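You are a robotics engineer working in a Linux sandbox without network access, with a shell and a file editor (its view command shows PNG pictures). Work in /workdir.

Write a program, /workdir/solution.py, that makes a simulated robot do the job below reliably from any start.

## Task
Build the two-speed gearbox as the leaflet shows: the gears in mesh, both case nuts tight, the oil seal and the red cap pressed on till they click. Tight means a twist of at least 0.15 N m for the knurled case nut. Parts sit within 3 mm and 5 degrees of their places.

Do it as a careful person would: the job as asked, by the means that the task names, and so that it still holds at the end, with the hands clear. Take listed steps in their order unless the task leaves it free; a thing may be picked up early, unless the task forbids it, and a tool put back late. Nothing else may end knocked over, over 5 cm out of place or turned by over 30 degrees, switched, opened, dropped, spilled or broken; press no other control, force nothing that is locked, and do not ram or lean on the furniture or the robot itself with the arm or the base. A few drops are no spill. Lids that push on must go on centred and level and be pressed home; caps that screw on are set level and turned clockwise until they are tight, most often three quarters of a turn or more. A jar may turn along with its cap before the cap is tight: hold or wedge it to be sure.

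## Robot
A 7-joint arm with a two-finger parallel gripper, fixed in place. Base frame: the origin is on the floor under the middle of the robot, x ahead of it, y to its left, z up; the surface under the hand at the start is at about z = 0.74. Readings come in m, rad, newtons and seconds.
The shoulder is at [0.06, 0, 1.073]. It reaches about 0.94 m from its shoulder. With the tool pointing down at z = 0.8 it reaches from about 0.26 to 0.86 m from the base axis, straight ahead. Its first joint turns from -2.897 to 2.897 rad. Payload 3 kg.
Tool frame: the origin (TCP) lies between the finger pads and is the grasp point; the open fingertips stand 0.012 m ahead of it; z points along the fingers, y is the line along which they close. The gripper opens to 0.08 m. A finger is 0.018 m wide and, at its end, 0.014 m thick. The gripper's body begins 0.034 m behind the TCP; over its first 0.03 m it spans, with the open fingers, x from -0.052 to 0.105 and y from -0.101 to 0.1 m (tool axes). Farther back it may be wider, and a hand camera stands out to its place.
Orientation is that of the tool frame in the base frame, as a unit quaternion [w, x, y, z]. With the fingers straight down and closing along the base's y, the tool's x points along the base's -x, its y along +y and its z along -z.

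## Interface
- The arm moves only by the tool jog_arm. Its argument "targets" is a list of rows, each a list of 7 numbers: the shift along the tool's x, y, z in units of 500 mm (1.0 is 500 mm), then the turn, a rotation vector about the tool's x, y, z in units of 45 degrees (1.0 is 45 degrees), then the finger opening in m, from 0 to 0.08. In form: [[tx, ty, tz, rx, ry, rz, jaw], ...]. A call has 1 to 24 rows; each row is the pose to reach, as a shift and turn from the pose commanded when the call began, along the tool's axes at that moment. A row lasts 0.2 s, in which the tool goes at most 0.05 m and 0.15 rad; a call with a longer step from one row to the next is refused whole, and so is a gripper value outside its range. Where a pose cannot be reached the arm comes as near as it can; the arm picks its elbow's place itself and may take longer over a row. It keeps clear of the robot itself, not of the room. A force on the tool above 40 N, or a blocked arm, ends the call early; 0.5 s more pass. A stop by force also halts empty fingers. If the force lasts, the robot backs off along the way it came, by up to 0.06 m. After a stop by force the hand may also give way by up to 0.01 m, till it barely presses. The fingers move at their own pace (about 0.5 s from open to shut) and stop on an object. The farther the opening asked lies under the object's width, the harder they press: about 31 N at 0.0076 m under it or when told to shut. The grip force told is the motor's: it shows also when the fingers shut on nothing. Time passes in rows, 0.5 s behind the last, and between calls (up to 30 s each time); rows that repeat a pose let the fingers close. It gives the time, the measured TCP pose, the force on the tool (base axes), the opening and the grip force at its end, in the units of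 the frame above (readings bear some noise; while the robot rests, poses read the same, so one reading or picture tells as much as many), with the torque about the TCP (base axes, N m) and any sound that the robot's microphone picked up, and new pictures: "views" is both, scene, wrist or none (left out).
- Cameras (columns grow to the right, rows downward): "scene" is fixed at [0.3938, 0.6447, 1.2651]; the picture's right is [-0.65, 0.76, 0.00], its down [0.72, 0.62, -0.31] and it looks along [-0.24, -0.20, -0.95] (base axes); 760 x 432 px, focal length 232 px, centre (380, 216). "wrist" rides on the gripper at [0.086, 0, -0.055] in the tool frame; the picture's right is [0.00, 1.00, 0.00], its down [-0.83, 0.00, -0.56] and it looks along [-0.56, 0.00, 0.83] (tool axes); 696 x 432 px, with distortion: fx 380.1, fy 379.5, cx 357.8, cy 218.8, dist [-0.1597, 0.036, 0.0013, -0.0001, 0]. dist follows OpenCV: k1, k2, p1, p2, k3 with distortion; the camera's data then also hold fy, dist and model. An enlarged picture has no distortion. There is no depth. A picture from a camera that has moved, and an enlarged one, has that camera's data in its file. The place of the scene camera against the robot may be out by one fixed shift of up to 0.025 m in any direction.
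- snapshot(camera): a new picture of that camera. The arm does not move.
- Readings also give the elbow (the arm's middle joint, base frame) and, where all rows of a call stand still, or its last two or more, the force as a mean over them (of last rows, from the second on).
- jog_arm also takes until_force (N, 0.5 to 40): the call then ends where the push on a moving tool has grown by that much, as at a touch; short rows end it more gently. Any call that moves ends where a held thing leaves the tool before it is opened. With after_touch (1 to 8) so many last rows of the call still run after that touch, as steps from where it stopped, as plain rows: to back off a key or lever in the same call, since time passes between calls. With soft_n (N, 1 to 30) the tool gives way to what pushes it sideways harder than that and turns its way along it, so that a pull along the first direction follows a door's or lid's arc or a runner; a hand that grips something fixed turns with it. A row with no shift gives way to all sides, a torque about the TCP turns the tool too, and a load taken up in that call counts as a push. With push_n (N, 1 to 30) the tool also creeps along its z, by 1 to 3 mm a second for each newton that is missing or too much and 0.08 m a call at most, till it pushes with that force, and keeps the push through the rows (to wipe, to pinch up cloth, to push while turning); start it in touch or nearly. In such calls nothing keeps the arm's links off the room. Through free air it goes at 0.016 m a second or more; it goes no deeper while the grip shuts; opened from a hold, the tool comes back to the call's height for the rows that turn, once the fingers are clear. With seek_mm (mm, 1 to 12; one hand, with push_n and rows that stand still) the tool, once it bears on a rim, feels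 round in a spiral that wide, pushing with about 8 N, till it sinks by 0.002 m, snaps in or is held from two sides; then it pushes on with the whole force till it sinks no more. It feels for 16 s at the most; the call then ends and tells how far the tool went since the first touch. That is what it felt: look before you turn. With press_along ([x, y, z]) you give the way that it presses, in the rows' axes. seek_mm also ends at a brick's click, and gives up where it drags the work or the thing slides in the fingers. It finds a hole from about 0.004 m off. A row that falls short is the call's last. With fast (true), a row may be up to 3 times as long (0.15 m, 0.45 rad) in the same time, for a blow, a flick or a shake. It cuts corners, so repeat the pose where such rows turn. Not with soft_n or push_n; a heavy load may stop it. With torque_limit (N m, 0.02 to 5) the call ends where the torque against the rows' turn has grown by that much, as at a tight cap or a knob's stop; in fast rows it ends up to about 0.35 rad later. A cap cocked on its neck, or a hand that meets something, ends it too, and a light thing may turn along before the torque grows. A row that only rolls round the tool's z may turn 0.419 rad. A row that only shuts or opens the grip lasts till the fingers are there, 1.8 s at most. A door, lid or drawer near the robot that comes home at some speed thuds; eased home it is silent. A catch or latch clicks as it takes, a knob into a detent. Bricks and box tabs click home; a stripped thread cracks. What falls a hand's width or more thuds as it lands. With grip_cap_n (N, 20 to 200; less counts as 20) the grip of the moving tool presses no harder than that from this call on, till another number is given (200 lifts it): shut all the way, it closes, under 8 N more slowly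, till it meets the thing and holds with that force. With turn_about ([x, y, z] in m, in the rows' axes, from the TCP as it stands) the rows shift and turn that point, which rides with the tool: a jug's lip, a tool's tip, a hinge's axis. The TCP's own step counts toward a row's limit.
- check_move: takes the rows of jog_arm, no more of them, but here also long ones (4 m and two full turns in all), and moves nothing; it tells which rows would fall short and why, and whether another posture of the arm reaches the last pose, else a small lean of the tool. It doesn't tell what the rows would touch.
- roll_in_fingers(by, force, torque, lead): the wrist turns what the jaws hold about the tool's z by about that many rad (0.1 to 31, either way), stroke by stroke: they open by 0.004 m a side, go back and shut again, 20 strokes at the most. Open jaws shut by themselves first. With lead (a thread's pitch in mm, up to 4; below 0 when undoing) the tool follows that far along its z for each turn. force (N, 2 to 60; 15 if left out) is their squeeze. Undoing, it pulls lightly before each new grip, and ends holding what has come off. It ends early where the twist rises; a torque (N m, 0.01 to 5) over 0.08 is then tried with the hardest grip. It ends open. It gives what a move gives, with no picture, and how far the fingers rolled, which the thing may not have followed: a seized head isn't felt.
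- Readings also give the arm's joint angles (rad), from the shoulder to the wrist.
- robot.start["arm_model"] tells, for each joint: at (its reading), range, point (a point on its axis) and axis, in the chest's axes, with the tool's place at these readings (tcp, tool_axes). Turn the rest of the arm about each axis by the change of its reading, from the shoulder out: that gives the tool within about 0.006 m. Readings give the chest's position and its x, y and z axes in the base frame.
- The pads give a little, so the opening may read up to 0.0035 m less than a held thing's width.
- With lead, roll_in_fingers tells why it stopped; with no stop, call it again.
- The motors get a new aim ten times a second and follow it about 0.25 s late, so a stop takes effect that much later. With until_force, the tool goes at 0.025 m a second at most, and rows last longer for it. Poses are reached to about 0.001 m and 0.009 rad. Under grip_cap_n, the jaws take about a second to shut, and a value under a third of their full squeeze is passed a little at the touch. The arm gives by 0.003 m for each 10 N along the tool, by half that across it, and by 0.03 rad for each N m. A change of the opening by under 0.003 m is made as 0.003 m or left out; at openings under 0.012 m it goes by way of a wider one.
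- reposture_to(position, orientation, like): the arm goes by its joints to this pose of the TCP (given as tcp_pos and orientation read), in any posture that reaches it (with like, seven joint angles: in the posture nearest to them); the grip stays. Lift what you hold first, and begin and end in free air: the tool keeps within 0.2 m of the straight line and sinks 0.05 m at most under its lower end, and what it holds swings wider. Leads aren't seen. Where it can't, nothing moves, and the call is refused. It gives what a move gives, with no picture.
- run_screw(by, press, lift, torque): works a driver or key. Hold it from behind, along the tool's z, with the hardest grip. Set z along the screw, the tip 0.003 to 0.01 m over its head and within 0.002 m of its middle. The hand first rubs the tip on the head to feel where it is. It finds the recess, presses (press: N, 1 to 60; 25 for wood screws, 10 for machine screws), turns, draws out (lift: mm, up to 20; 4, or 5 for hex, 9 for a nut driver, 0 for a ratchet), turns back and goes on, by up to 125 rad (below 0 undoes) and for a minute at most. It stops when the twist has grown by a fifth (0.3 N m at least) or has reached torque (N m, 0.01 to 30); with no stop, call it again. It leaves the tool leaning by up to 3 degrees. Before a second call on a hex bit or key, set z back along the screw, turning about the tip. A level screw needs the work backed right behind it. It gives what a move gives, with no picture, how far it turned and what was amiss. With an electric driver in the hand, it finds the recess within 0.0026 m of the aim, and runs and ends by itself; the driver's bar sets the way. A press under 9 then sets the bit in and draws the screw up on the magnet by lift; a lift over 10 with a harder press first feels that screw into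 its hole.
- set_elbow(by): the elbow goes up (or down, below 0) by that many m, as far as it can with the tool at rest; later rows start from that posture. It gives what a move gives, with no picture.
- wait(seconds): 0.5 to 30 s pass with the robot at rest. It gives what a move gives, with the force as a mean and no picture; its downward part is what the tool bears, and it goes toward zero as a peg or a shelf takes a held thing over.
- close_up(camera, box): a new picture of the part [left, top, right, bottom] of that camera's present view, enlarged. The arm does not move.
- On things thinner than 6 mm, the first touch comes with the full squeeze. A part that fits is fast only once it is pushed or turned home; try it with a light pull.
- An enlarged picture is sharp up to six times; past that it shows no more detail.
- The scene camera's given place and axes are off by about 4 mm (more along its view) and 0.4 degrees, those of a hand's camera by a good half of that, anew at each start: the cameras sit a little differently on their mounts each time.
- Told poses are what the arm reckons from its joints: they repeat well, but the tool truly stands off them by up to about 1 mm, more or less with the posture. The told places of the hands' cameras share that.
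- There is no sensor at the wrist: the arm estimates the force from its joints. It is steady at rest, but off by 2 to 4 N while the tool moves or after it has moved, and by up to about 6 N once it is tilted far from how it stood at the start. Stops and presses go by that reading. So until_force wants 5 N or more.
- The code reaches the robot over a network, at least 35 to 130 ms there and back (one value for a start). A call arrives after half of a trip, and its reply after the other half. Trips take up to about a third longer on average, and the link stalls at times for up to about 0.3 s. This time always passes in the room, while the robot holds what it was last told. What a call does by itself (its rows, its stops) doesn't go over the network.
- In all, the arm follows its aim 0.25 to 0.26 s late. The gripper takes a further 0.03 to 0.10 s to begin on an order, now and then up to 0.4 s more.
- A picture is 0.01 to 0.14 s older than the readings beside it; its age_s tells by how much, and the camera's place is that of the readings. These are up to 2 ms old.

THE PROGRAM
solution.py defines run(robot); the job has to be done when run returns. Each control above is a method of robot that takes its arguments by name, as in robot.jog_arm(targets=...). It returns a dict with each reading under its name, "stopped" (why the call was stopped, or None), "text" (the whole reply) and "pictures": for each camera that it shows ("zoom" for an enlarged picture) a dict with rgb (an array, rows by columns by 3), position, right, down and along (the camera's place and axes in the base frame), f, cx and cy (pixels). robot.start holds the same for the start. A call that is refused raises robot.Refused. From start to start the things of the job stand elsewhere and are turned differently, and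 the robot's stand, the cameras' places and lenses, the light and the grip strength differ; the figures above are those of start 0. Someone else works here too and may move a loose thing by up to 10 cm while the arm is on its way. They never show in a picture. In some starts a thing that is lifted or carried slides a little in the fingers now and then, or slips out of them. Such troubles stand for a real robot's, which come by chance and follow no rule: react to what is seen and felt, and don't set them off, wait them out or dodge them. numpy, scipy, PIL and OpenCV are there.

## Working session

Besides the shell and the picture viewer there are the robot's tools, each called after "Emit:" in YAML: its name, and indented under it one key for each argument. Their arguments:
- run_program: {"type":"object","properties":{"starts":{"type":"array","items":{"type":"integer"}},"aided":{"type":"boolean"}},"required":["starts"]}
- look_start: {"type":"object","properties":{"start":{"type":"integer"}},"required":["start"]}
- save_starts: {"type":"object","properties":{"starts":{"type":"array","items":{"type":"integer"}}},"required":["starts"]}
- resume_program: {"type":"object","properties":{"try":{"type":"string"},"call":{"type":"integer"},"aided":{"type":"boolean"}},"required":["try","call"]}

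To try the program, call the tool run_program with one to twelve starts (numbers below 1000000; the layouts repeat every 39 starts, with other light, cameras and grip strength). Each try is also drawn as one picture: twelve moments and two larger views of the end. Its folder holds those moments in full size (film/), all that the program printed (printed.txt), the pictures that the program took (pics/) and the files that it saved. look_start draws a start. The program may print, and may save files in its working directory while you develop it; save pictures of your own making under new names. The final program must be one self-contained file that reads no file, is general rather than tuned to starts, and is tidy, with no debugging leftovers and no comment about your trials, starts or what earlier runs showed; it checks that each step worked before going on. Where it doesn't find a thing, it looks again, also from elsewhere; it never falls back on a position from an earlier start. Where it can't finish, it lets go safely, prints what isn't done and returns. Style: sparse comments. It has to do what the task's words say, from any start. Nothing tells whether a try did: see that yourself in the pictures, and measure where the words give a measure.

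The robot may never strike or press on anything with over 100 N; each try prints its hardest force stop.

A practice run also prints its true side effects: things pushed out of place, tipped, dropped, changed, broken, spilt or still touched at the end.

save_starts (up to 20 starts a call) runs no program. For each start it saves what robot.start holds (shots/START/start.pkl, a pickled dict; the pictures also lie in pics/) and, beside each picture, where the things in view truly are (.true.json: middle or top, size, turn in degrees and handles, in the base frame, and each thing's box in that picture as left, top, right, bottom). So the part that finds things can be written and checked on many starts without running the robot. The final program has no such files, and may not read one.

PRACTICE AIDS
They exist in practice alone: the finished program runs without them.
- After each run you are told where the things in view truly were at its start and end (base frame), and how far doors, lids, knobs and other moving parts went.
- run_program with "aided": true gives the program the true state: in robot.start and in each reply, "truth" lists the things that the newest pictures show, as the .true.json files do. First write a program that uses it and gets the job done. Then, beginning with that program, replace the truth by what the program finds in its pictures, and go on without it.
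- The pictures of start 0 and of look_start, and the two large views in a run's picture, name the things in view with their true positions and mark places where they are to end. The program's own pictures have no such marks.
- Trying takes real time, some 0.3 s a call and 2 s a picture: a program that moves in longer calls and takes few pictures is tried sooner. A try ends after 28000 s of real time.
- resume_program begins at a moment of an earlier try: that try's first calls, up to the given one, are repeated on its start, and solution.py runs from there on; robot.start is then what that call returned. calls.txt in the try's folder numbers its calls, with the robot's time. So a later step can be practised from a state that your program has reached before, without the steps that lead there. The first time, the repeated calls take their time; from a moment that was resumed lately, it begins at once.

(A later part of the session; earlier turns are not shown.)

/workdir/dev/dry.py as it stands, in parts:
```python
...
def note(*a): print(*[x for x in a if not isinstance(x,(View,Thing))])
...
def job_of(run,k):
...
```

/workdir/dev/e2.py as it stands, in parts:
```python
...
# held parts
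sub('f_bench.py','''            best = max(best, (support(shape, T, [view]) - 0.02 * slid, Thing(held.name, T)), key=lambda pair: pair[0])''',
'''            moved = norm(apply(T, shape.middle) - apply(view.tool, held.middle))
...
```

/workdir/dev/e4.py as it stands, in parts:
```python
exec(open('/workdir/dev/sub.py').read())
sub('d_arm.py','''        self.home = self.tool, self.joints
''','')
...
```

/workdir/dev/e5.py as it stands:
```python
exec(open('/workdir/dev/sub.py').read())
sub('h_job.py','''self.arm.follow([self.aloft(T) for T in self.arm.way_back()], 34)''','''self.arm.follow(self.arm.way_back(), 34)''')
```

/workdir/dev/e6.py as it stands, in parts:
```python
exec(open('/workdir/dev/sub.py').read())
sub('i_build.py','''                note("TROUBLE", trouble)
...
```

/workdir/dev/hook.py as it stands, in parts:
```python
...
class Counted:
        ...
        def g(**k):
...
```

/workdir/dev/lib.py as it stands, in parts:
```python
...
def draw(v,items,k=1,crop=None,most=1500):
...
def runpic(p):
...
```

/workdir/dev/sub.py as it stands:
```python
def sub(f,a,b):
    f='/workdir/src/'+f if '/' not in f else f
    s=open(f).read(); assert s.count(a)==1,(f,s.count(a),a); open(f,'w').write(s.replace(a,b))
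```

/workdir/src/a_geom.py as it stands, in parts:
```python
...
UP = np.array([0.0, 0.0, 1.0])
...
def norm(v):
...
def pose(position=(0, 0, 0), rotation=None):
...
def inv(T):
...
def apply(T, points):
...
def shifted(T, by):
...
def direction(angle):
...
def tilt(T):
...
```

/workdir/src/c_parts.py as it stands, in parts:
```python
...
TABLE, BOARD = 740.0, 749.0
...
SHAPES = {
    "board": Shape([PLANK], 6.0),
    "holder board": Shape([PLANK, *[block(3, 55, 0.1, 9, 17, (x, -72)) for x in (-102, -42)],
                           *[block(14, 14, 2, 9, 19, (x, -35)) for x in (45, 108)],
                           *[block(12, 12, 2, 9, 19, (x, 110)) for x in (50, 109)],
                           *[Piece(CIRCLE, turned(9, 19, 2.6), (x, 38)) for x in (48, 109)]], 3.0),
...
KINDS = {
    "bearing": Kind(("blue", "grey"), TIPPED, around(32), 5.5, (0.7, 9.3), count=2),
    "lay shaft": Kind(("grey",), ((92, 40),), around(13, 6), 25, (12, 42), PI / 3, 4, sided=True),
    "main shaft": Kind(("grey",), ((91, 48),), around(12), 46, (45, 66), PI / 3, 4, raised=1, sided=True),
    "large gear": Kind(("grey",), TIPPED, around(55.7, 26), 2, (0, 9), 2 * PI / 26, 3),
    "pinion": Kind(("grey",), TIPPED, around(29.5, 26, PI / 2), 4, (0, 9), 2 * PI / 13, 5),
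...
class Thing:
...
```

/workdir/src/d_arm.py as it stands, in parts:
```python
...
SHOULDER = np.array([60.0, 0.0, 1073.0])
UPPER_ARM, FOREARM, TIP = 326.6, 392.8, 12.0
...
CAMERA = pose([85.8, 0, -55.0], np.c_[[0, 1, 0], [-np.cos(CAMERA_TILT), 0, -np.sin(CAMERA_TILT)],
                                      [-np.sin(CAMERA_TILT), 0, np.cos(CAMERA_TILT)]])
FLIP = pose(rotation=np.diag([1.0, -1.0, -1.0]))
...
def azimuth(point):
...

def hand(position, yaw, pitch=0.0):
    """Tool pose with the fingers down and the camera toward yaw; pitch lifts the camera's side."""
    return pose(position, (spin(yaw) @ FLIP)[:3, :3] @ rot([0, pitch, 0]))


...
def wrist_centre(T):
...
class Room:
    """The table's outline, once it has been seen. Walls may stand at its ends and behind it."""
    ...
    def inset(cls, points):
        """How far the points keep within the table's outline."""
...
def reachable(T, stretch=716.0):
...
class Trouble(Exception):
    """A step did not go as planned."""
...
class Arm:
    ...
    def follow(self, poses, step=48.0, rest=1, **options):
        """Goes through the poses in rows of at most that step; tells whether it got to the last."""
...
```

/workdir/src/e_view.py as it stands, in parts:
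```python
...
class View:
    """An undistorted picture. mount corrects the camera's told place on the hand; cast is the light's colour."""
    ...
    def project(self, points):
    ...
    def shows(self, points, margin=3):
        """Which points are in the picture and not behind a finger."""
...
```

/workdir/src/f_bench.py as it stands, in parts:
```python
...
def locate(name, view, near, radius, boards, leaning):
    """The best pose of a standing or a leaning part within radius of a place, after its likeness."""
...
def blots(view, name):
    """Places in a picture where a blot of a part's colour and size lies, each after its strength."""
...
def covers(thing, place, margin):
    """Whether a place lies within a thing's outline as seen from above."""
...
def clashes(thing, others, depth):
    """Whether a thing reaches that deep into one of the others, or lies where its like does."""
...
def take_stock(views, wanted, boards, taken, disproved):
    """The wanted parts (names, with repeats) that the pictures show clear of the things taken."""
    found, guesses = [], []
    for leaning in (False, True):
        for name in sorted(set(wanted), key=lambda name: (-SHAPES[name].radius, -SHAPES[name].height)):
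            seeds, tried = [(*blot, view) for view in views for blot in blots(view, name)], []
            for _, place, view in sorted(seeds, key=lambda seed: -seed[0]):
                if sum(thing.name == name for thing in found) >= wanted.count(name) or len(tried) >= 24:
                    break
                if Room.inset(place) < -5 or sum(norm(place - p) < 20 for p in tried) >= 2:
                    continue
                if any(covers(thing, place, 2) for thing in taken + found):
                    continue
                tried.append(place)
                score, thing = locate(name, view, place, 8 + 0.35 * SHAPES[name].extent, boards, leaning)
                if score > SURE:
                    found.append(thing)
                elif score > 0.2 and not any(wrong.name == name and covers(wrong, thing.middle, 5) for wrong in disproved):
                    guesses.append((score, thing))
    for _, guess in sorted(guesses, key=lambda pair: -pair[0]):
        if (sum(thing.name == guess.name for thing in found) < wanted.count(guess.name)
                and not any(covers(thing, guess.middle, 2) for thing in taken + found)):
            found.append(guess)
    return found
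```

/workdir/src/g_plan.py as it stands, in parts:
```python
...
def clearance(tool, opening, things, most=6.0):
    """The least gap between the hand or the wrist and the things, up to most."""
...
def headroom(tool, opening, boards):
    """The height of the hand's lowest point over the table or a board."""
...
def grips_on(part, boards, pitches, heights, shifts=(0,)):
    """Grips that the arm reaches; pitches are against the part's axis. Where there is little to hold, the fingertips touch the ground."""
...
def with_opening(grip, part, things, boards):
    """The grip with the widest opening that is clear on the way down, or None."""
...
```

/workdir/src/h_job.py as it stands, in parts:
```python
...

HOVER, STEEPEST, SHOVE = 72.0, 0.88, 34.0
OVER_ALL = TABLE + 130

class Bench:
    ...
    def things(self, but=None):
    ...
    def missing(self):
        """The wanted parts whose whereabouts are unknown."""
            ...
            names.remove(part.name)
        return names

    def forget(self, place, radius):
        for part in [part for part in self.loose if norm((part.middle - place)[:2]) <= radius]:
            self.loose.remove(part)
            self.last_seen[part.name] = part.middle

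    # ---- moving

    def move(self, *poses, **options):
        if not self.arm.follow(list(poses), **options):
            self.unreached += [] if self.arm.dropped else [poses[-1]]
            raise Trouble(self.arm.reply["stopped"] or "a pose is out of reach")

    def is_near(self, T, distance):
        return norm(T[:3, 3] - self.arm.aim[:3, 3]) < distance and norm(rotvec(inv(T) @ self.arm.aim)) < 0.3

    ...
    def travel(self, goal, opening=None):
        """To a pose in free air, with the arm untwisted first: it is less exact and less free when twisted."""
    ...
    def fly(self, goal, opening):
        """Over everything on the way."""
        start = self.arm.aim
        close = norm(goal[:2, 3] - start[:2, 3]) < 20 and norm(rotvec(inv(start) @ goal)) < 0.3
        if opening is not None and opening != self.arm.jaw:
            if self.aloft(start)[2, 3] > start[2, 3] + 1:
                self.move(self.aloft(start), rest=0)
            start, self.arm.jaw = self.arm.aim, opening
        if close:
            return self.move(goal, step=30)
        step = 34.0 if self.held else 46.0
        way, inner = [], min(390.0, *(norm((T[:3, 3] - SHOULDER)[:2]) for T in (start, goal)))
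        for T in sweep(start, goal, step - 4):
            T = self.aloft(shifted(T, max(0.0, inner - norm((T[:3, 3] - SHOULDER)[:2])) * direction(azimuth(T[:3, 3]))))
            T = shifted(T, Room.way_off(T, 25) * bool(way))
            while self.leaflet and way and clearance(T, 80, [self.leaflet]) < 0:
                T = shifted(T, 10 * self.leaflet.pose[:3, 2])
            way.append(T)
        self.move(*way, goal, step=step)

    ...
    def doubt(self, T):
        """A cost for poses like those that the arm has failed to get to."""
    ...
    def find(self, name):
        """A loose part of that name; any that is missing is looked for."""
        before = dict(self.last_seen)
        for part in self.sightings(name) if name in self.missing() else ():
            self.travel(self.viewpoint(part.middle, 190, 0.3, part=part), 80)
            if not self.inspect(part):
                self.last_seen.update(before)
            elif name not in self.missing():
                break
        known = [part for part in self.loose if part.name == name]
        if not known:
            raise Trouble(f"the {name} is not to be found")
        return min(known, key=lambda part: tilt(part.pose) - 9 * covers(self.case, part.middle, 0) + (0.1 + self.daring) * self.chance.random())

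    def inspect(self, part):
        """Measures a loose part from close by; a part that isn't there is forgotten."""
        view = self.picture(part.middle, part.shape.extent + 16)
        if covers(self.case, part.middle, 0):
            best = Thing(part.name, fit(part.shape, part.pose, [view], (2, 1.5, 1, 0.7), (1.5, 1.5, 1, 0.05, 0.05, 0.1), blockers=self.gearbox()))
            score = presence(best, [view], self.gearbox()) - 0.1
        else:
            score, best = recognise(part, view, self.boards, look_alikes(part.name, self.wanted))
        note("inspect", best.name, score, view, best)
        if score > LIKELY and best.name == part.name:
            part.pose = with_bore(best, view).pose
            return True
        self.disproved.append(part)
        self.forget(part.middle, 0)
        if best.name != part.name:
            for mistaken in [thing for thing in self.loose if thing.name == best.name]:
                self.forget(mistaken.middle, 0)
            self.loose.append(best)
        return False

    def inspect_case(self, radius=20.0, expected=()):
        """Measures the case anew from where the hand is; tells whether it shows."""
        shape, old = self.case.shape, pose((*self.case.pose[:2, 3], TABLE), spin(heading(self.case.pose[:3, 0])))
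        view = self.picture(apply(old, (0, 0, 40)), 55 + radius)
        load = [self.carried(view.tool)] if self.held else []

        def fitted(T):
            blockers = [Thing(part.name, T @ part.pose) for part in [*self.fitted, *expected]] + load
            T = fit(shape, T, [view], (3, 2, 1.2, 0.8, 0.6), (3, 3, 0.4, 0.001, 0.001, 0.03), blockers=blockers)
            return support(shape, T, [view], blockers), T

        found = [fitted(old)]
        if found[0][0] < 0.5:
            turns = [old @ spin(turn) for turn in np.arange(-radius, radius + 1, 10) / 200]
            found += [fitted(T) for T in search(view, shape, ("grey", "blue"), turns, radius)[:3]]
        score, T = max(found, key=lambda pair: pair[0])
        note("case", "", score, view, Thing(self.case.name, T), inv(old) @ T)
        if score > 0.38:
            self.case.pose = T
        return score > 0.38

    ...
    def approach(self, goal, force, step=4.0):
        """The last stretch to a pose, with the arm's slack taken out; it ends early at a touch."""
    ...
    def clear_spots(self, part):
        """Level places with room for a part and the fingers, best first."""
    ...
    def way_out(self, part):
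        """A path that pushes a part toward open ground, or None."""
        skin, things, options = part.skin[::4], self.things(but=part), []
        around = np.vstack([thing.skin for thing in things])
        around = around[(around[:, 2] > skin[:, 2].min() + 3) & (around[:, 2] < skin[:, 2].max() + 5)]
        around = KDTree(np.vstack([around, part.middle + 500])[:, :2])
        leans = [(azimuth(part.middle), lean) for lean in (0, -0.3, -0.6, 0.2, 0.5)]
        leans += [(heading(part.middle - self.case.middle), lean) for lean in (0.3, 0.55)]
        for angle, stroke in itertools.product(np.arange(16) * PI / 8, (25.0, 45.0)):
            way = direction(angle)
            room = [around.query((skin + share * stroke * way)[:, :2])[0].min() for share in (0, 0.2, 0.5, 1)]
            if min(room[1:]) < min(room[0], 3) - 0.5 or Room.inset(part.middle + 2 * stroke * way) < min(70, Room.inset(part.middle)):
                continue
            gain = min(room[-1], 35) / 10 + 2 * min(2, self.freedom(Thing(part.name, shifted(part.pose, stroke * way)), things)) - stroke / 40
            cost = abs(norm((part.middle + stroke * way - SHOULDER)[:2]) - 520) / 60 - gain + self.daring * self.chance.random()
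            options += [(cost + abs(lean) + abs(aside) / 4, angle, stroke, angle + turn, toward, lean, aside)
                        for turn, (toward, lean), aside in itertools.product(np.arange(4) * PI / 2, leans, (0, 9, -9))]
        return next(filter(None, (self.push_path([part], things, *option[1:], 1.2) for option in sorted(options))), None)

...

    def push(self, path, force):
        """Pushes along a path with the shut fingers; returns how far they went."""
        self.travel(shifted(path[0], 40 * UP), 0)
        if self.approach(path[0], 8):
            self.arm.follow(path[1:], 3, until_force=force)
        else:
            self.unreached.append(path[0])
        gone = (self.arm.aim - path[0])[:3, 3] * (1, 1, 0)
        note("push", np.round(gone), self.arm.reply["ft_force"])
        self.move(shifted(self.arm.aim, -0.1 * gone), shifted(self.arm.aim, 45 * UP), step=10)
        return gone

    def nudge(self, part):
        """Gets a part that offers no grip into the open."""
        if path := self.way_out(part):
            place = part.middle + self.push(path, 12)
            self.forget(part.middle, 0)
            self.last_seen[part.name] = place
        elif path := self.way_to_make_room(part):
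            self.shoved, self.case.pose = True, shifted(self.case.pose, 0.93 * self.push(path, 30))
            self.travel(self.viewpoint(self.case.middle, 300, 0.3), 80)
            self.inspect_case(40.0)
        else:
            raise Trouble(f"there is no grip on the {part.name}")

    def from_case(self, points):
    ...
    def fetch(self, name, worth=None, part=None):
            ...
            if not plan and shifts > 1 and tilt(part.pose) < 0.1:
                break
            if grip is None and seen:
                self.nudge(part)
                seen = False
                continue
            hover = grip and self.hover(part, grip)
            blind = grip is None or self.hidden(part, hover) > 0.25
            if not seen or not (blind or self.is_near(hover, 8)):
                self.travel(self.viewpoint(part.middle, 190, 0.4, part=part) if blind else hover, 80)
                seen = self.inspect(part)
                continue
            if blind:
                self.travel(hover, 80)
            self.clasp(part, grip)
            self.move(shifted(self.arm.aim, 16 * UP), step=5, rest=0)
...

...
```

```bash
cd /workdir; cat > dev/t_why.py <<'E'
exec(open('/workdir/dev/dry.py').read())
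for run,name in(('052_start35','pinion'),('052_start36','pinion'),('052_start25','pinion')):
    job=job_of(run,0);t=next(t for t in job.loose if t.name==name);k=KINDS[name];low,high=k.span
    print(run,np.round(t.middle),np.round(apply(inv(job.frame),t.middle)),[(o.name,round(norm(o.middle-t.middle))) for o in job.loose if o is not t and norm(o.middle-t.middle)<130],'inset',Room.inset(t.middle))
    heights=TIP + np.linspace(min(k.tip, low + 1.5), max(k.tip, high - 4), 3)
    G=list(grips_on(t,job.boards,np.radians(np.arange(-180,180,5)),heights))
    G2=[g for g in G if with_opening(g,t,job.things(but=t),job.boards)]
    print(len(G),len(G2),[(round(np.degrees(tilt(t.pose@g.local@FLIP))),round(g.cost,1)) for g in G2][:12])
    import collections
    print(collections.Counter(o.name for g in G for o in job.things() if clearance(t.pose@g.local,g.width+5,[o])<=1))
    print(len(job.clear_spots(t)))
E
python3 dev/t_why.py; python3 - <<'E'
exec(open('/workdir/dev/dry.py').read())
for s in(31,34,35):
    job=job_of(f'052_start{s}',0);print(s,job.missing(),[(t.name,np.round(t.middle).tolist()) for t in job.loose if t.name in('cap','seal','nut','dowel')])
E
```

```text
052_start35 [617. 618. 745.] [428.  53.   4.] [('washer', 100), ('seal', 129)] inset 170.48538197094388
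0 0 []
Counter()
10
052_start36 [ 611. -289.  748.] [180. 114.   7.] [('sprocket', 72), ('cap', 98)] inset 331.8754907846687
0 0 []
Counter()
10
052_start25 [865. 201. 748.] [376.  78.   8.] [('large brass gear', 112), ('small brass gear', 81), ('washer', 95), ('seal', 90)] inset 225.60138662760266
0 0 []
Counter()
10
31 ['large brass gear'] [('seal', [552.0, -537.0, 753.0]), ('nut', [602.0, -75.0, 755.0]), ('nut', [591.0, -167.0, 755.0]), ('cap', [440.0, -697.0, 755.0]), ('dowel', [660.0, -171.0, 760.0]), ('dowel', [660.0, -60.0, 760.0])]
34 ['gasket'] [('seal', [449.0, -428.0, 753.0]), ('nut', [539.0, -5.0, 755.0]), ('cap', [471.0, -548.0, 755.0]), ('dowel', [450.0, 20.0, 760.0]), ('dowel', [412.0, -94.0, 751.0]), ('nut', [357.0, 102.0, 748.0])]
35 [] [('seal', [494.0, 657.0, 753.0]), ('nut', [-47.0, 598.0, 755.0]), ('nut', [-106.0, 582.0, 755.0]), ('cap', [282.0, 663.0, 746.0]), ('dowel', [-6.0, 636.0, 760.0]), ('dowel', [41.0, 488.0, 760.0])]
```

```bash
cd /workdir; cat > dev/t_miss.py <<'E'
exec(open('/workdir/dev/dry.py').read())
def V(p):
    j=runpic(p);v=View(j);return View(j,v.told@inv(CAMERA),80)
ims=[]
for s,name,at in((31,'large brass gear',(546,-459,753)),(34,'gasket',(443,134,758))):
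    job=job_of(f'052_start{s}',0);at=np.array(at,float)
    vs=[V(p[:-4]) for p in sorted(glob.glob(f'runs/052_start{s}/pics/*_zoom.png'))[-10:]]
    for v in vs:
        if v.shows(at[None])[0]:
            b=[(round(float(x),2),np.round(p-at)[:2].tolist()) for x,p in blots(v,name) if norm(p-at)<60]
            sc,t=locate(name,v,at,8 + 0.35 * SHAPES[name].extent,job.boards,False)
            print(s,np.round(v.project(at)),b,'%.2f'%sc,np.round(t.middle-at),[o.name for o in job.loose if covers(o,at,2)])
            ims.append(draw(v,[(o.shape,o.pose) for o in job.loose]))
    print([(o.name,np.round(o.middle).tolist()) for o in job.loose if 'gear' in o.name or 'pinion'==o.name])
ims=(ims+[ims[0]*0])[:len(ims)+len(ims)%2][:6]
cv2.imwrite('v/m.png',np.vstack([np.hstack(ims[k:k+2]) for k in range(0,len(ims),2)])[...,::-1])
E
python3 dev/t_miss.py
```

```text
31 [456. 152.] [] 0.12 [ 0. -0.  0.] []
[('large gear', [463.0, -488.0, 748.0]), ('pinion', [429.0, -585.0, 749.0]), ('small brass gear', [485.0, -570.0, 753.0])]
34 [362. 173.] [(0.06, [-12.0, -41.0]), (0.07, [-23.0, 39.0])] 0.86 [-1. -0. -0.] []
34 [571. 390.] [] 0.84 [-1.  0. -0.] []
[('large brass gear', [632.0, -604.0, 753.0]), ('small brass gear', [534.0, -593.0, 753.0]), ('pinion', [369.0, -495.0, 754.0]), ('large gear', [359.0, -308.0, 750.0])]
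```

View /workdir/v/m.png

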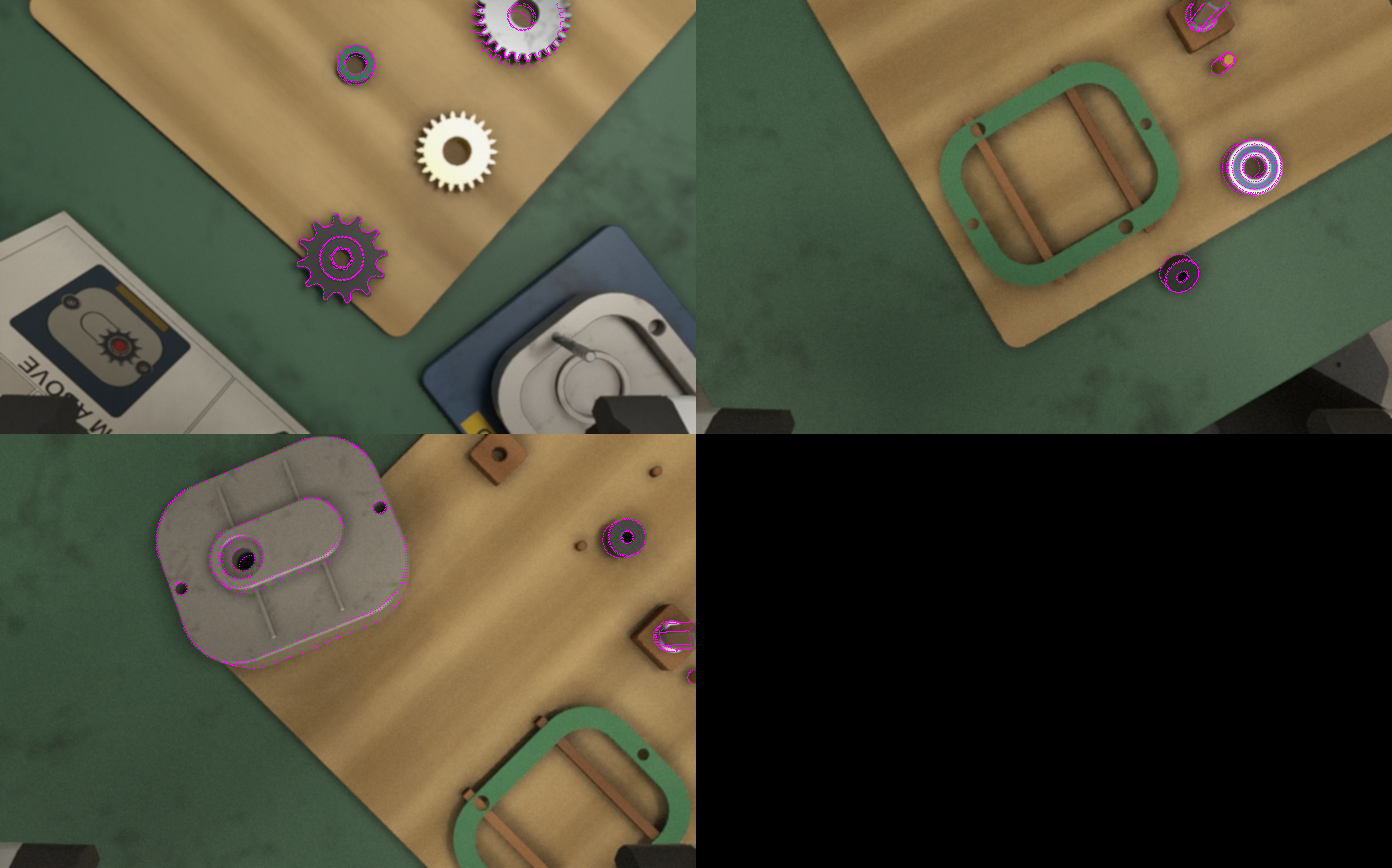

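```bash
cd /workdir; cat > /tmp/p.py <<'E'
exec(open('/workdir/dev/sub.py').read())
sub('f_bench.py','''8 + 0.35 * SHAPES[name].extent, boards, leaning)''','''8 + (0.7 if name == "gasket" else 0.35) * SHAPES[name].extent, boards, leaning)''')
sub('h_job.py','''HOVER, STEEPEST, SHOVE = 72.0, 0.88, 34.0
''','''HOVER, STEEPEST, SHOVE, FAR = 72.0, 0.88, 34.0, 780.0
''')
sub('h_job.py','''    # ---- moving
''','''    def disprove(self, part):
        self.disproved.append(part)
        self.forget(part.middle, 0)

    # ---- moving
''')
sub('h_job.py','''        self.disproved.append(part)
        self.forget(part.middle, 0)
        if best.name''','''        self.disprove(part)
        if best.name''')
sub('h_job.py','''            self.travel(self.viewpoint(part.middle, 190, 0.3, part=part), 80)
            if not self.inspect(part):
''','''            if not self.go_and_inspect(part, 0.3):
''')
sub('h_job.py','''    def inspect_case(self''','''    def go_and_inspect(self, part, slant):
        try:
            viewpoint = self.viewpoint(part.middle, 190, slant, part=part)
        except Trouble:
            self.disprove(part)
            return False
        self.travel(viewpoint, 80)
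        return self.inspect(part)

    def inspect_case(self''')
sub('h_job.py','''            if not seen or not (blind or self.is_near(hover, 8)):
                self.travel(self.viewpoint(part.middle, 190, 0.4, part=part) if blind else hover, 80)
                seen = self.inspect(part)
                continue
            if blind:
                self.travel(hover, 80)
''','''            if blind and not seen:
                seen = self.go_and_inspect(part, 0.4)
                continue
            if not (seen and self.is_near(hover, 8)):
                self.travel(hover, 80)
                if not blind:
                    seen = self.inspect(part)
                    continue
''')
sub('h_job.py','''            if min(room[1:]) < min(room[0], 3) - 0.5 or Room.inset(part.middle + 2 * stroke * way) < min(70, Room.inset(part.middle)):
                continue
''','''            if min(room[1:]) < min(room[0], 3) - 0.5 or Room.inset(part.middle + 2 * stroke * way) < min(70, Room.inset(part.middle)):
                continue
            if radius_of(part.middle + stroke * way) > max(FAR, radius_of(part.middle)):
                continue
''')
sub('h_job.py','''abs(norm((part.middle + stroke * way - SHOULDER)[:2]) - 520)''','''abs(radius_of(part.middle + stroke * way) - 520)''')
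sub('h_job.py','''*(norm((T[:3, 3] - SHOULDER)[:2]) for T in (start, goal)))''','''radius_of(start[:3, 3]), radius_of(goal[:3, 3]))''')
sub('h_job.py','''inner - norm((T[:3, 3] - SHOULDER)[:2]))''','''inner - radius_of(T[:3, 3]))''')
sub('d_arm.py','''def hand(position''','''def radius_of(point):
    return norm((point - SHOULDER)[:2])


def hand(position''')
sub('h_job.py','''    def push(self, path, force):''','''    def way_to_drag(self, part):
        """For a far part: a pose at which the shut fingertips bear on its top, and a shift that draws it nearer; or None."""
        others, outward, skin = self.things(but=part), azimuth(part.middle), part.skin
        walls = [thing for thing in others if tilt(part.pose) < 0.1 or thing not in self.boards]
        near = np.clip((part.middle - skin) @ direction(outward), 0, None).max()
        for turn, share, lean in itertools.product((0, 0.4, -0.4, 0.8, -0.8, 1.2, -1.2), (0.4, 0.7), np.arange(0.2, 0.8, 0.1)):
            way = -45 * direction(outward + turn)
            spot = part.middle - share * near * direction(outward)
            tool = hand(spot, outward, lean)
            tool = shifted(tool, spot - apply(tool, (-9, 0, TIP)))
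            tool = shifted(tool, (2 - headroom(shifted(tool, way), 0, self.boards)) * UP)
            path = [shifted(tool, part_way * way) for part_way in (0, 0.5, 1)]
            if reachable(tool, 712) and not self.doubt(tool) and all(clearance(T, 0, others) > 1 for T in path):
                if not any(clashes(Thing(part.name, shifted(part.pose, part_way * way)), walls, 1.0) for part_way in (0.3, 1)):
                    return tool, way
        return None

    def drag(self, part, tool, way):
        """Bears lightly on a part and draws it along; returns how far."""
        self.travel(shifted(tool, (part.skin[:, 2].max() - TABLE + 10) * UP), 0)
        self.approach(tool, 8, 1.2)
        start = shifted(self.arm.aim, -2 * UP)
        self.arm.follow([start, shifted(start, way)], 3, pressing=True)
        gone = (self.arm.aim - start)[:3, 3] * (1, 1, 0)
        note("drag", np.round(gone), start[2, 3] - tool[2, 3], self.arm.reply["ft_force"])
        self.move(shifted(self.arm.aim, 45 * UP), step=10)
        return gone

    def push(self, path, force):''')
sub('h_job.py','''        if path := self.way_out(part):
            place = part.middle + self.push(path, 12)
            self.forget(part.middle, 0)
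            self.last_seen[part.name] = place
        elif''','''        drag = self.way_to_drag(part) if radius_of(part.middle) > FAR else None
        path = None if drag and self.chance.random() > 0.3 * self.daring else self.way_out(part)
        if path or drag:
            place = part.middle + (self.push(path, 12) if path else self.drag(part, *drag))
            self.forget(part.middle, 0)
            self.last_seen[part.name] = place
        elif''')
sub('h_job.py','''        else:
            raise Trouble(f"there is no grip on the {part.name}")''','''        else:
            self.disprove(part)
            raise Trouble(f"there is no grip on the {part.name}")''')
E
python3 /tmp/p.py; cat > dev/t_drag.py <<'E'
exec(open('/workdir/dev/dry.py').read())
for run,name,P in(('052_start19','sprocket',None),('052_start19','sprocket',pose((653,679,740))),('050_start26','seal',pose((936,127.1,757),FLIP)),('052_start35','sprocket',None),('052_start29','sprocket',None)):
    job=job_of(run,0);t=next(t for t in job.loose if t.name==name)
    if P is not None:t.pose=P
    t0=time.time();r=job.way_to_drag(t)
    print(run,np.round(t.middle),r and (np.round(apply(r[0],(-9,0,TIP))-t.middle,1),round(np.degrees(tilt(r[0]@FLIP))),np.round(r[1]),round(norm(wrist_centre(r[0])-SHOULDER))),'%.1fs'%(time.time()-t0))
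E
python3 dev/t_drag.py
```

```text
052_start19 [654. 657. 750.] (array([-6.9, -7.6,  0.7]), 34, array([-30., -33.,  -0.]), 711) 0.0s
052_start19 [653. 679. 744.] None 0.0s
050_start26 [936. 127. 753.] (array([-4.3, -0.6, -2. ]), 40, array([-45.,  -6.,  -0.]), 710) 0.0s
052_start35 [523. 720. 752.] (array([-5.4, -8.4, -1.3]), 23, array([ -8., -44.,  -0.]), 704) 0.1s
052_start29 [519. 719. 750.] (array([-5.5, -8.6,  0.8]), 23, array([-24., -38.,  -0.]), 701) 0.0s
```

```bash
cd /workdir; ls; ls src dev bak; cat dev/main4.py; cat mk.py; cat final.py; cat dev/final.py
```

```text
bak
dev
final.py
mk.py
pics
runs
shots
solution.py
src
start0
t_truth.py
tools_montage.py
v
bak:
final_00.py
final_01.py
final_02.py
src_01
src_02
src_03
src_04
src_05
src_06
src_07
src_08

dev:
absent.py
audit.py
base0.py
c0.py
cal.pkl
case0.pkl
case1.pkl
collect1.py
dry.py
e1.py
e2.py
e3.py
e4.py
e5.py
e6.py
exp.py
final.py
fitcase.py
fitparts.py
hook.py
l.sh
last.sh
lib.py
lint.py
main1.py
main2.py
main3.py
main4.py
mkstate.py
nut.py
odd.py
ortho_all.py
probe.py
rects.py
scene_az.py
see.py
shapefit.py
show.py
slips.py
stitch.py
sub.py
survey0.pkl
survey1.pkl
t.sh
t_bias.py
t_cham.py
t_crops.py
t_down.py
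t_down2.py
t_drag.py
t_first.py
t_flip.py
t_flip2.py
t_hem.py
t_leaf.py
t_leaf2.py
t_lying.py
t_map.py
t_miss.py
t_nut.py
t_push.py
t_seal.py
t_seal2.py
t_seal3.py
t_sealz.py
t_seats.py
t_side.py
t_survey.py
t_table.py
t_why.py
tables.py
tune.py
vis0.py
world0.pkl
world1.pkl
world2.pkl
world9.pkl

src:
a_geom.py
b_shape.py
c_parts.py
d_arm.py
e_view.py
f_bench.py
g_plan.py
h_job.py
i_build.py
SHAPES["seal"]=Shape([Piece(CIRCLE, turned(0, 8, 10.95, 0.7, 0.7)), Piece(CIRCLE, turned(0, 8, 6.25, -0.3, -1), hole=True)], 1.0)
def run(robot):
    import traceback
    job=Dropper(Counted(robot));JOB.append(job)
    try:
        job.find_bench();save(job,0)
        for n in range(4):
            try:
                job.fetch("seal",lambda grip:(0,None));job.inspect_held();LINES.append('GOT tilt %.0f'%np.degrees(tilt(job.carried().pose)));break
            except MISHAPS as t:
                note("TROUBLE",t);job.daring=.3*n;job.recover(keep=False)
    except Exception: LINES.append(traceback.format_exc()[-900:])
    last=LINES[-1][-100:].strip().splitlines()[-1]
    finish();print(last,'|',len([l for l in LINES if 'TROUBLE' in l]),'troubles')
# [DROPS=0,1,2 SPAN=.1,1] mk.py main LAST [state]
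import sys,glob,pickle,os
main,last=sys.argv[1],int(sys.argv[2]);state=open(sys.argv[3],'rb').read() if len(sys.argv)>3 else None
if state: print('resume at call',pickle.loads(state)['call'])
extra='DROPS=[%s]\nSPAN=(%s)\n'%(os.environ.get('DROPS',''),os.environ.get('SPAN','.1,1'))
open('solution.py','w').write(''.join(open(f).read() for f in sorted(glob.glob('src/*.py')))+open('dev/hook.py').read()+extra+f'STATE={state!r}\nLAST={last}\n'+open(f'dev/{main}.py').read())
import glob,re,ast
text=''.join(open(f).read() for f in sorted(glob.glob('src/*.py')))+open('dev/final.py').read()
lines=text.splitlines(True)
for node in sorted((n for n in ast.walk(ast.parse(text)) if isinstance(n,ast.Expr) and isinstance(n.value,ast.Call) and getattr(n.value.func,'id','')=='note'),key=lambda n:-n.lineno):
    del lines[node.lineno-1:node.end_lineno]
text=re.sub(r'except MISHAPS as trouble:\n(?!\s+print)','except MISHAPS:\n',''.join(lines))
open('solution.py','w').write(text.rstrip()+'\n');compile(text,'s','exec');print(len(text.splitlines()),'lines', 'note' in text)
def run(robot):
    job, todo = Builder(robot), list(SEATS)
    try:
        job.find_bench()
        job.make_room()
        while todo:
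            job.fit_in(todo[0])
            todo.pop(0)
        print("The gearbox is built.")
    except MISHAPS as trouble:
        print(f"Stopped: {trouble}. Not fitted: {', '.join(seat.name for seat in todo)}.")
    job.withdraw()
```

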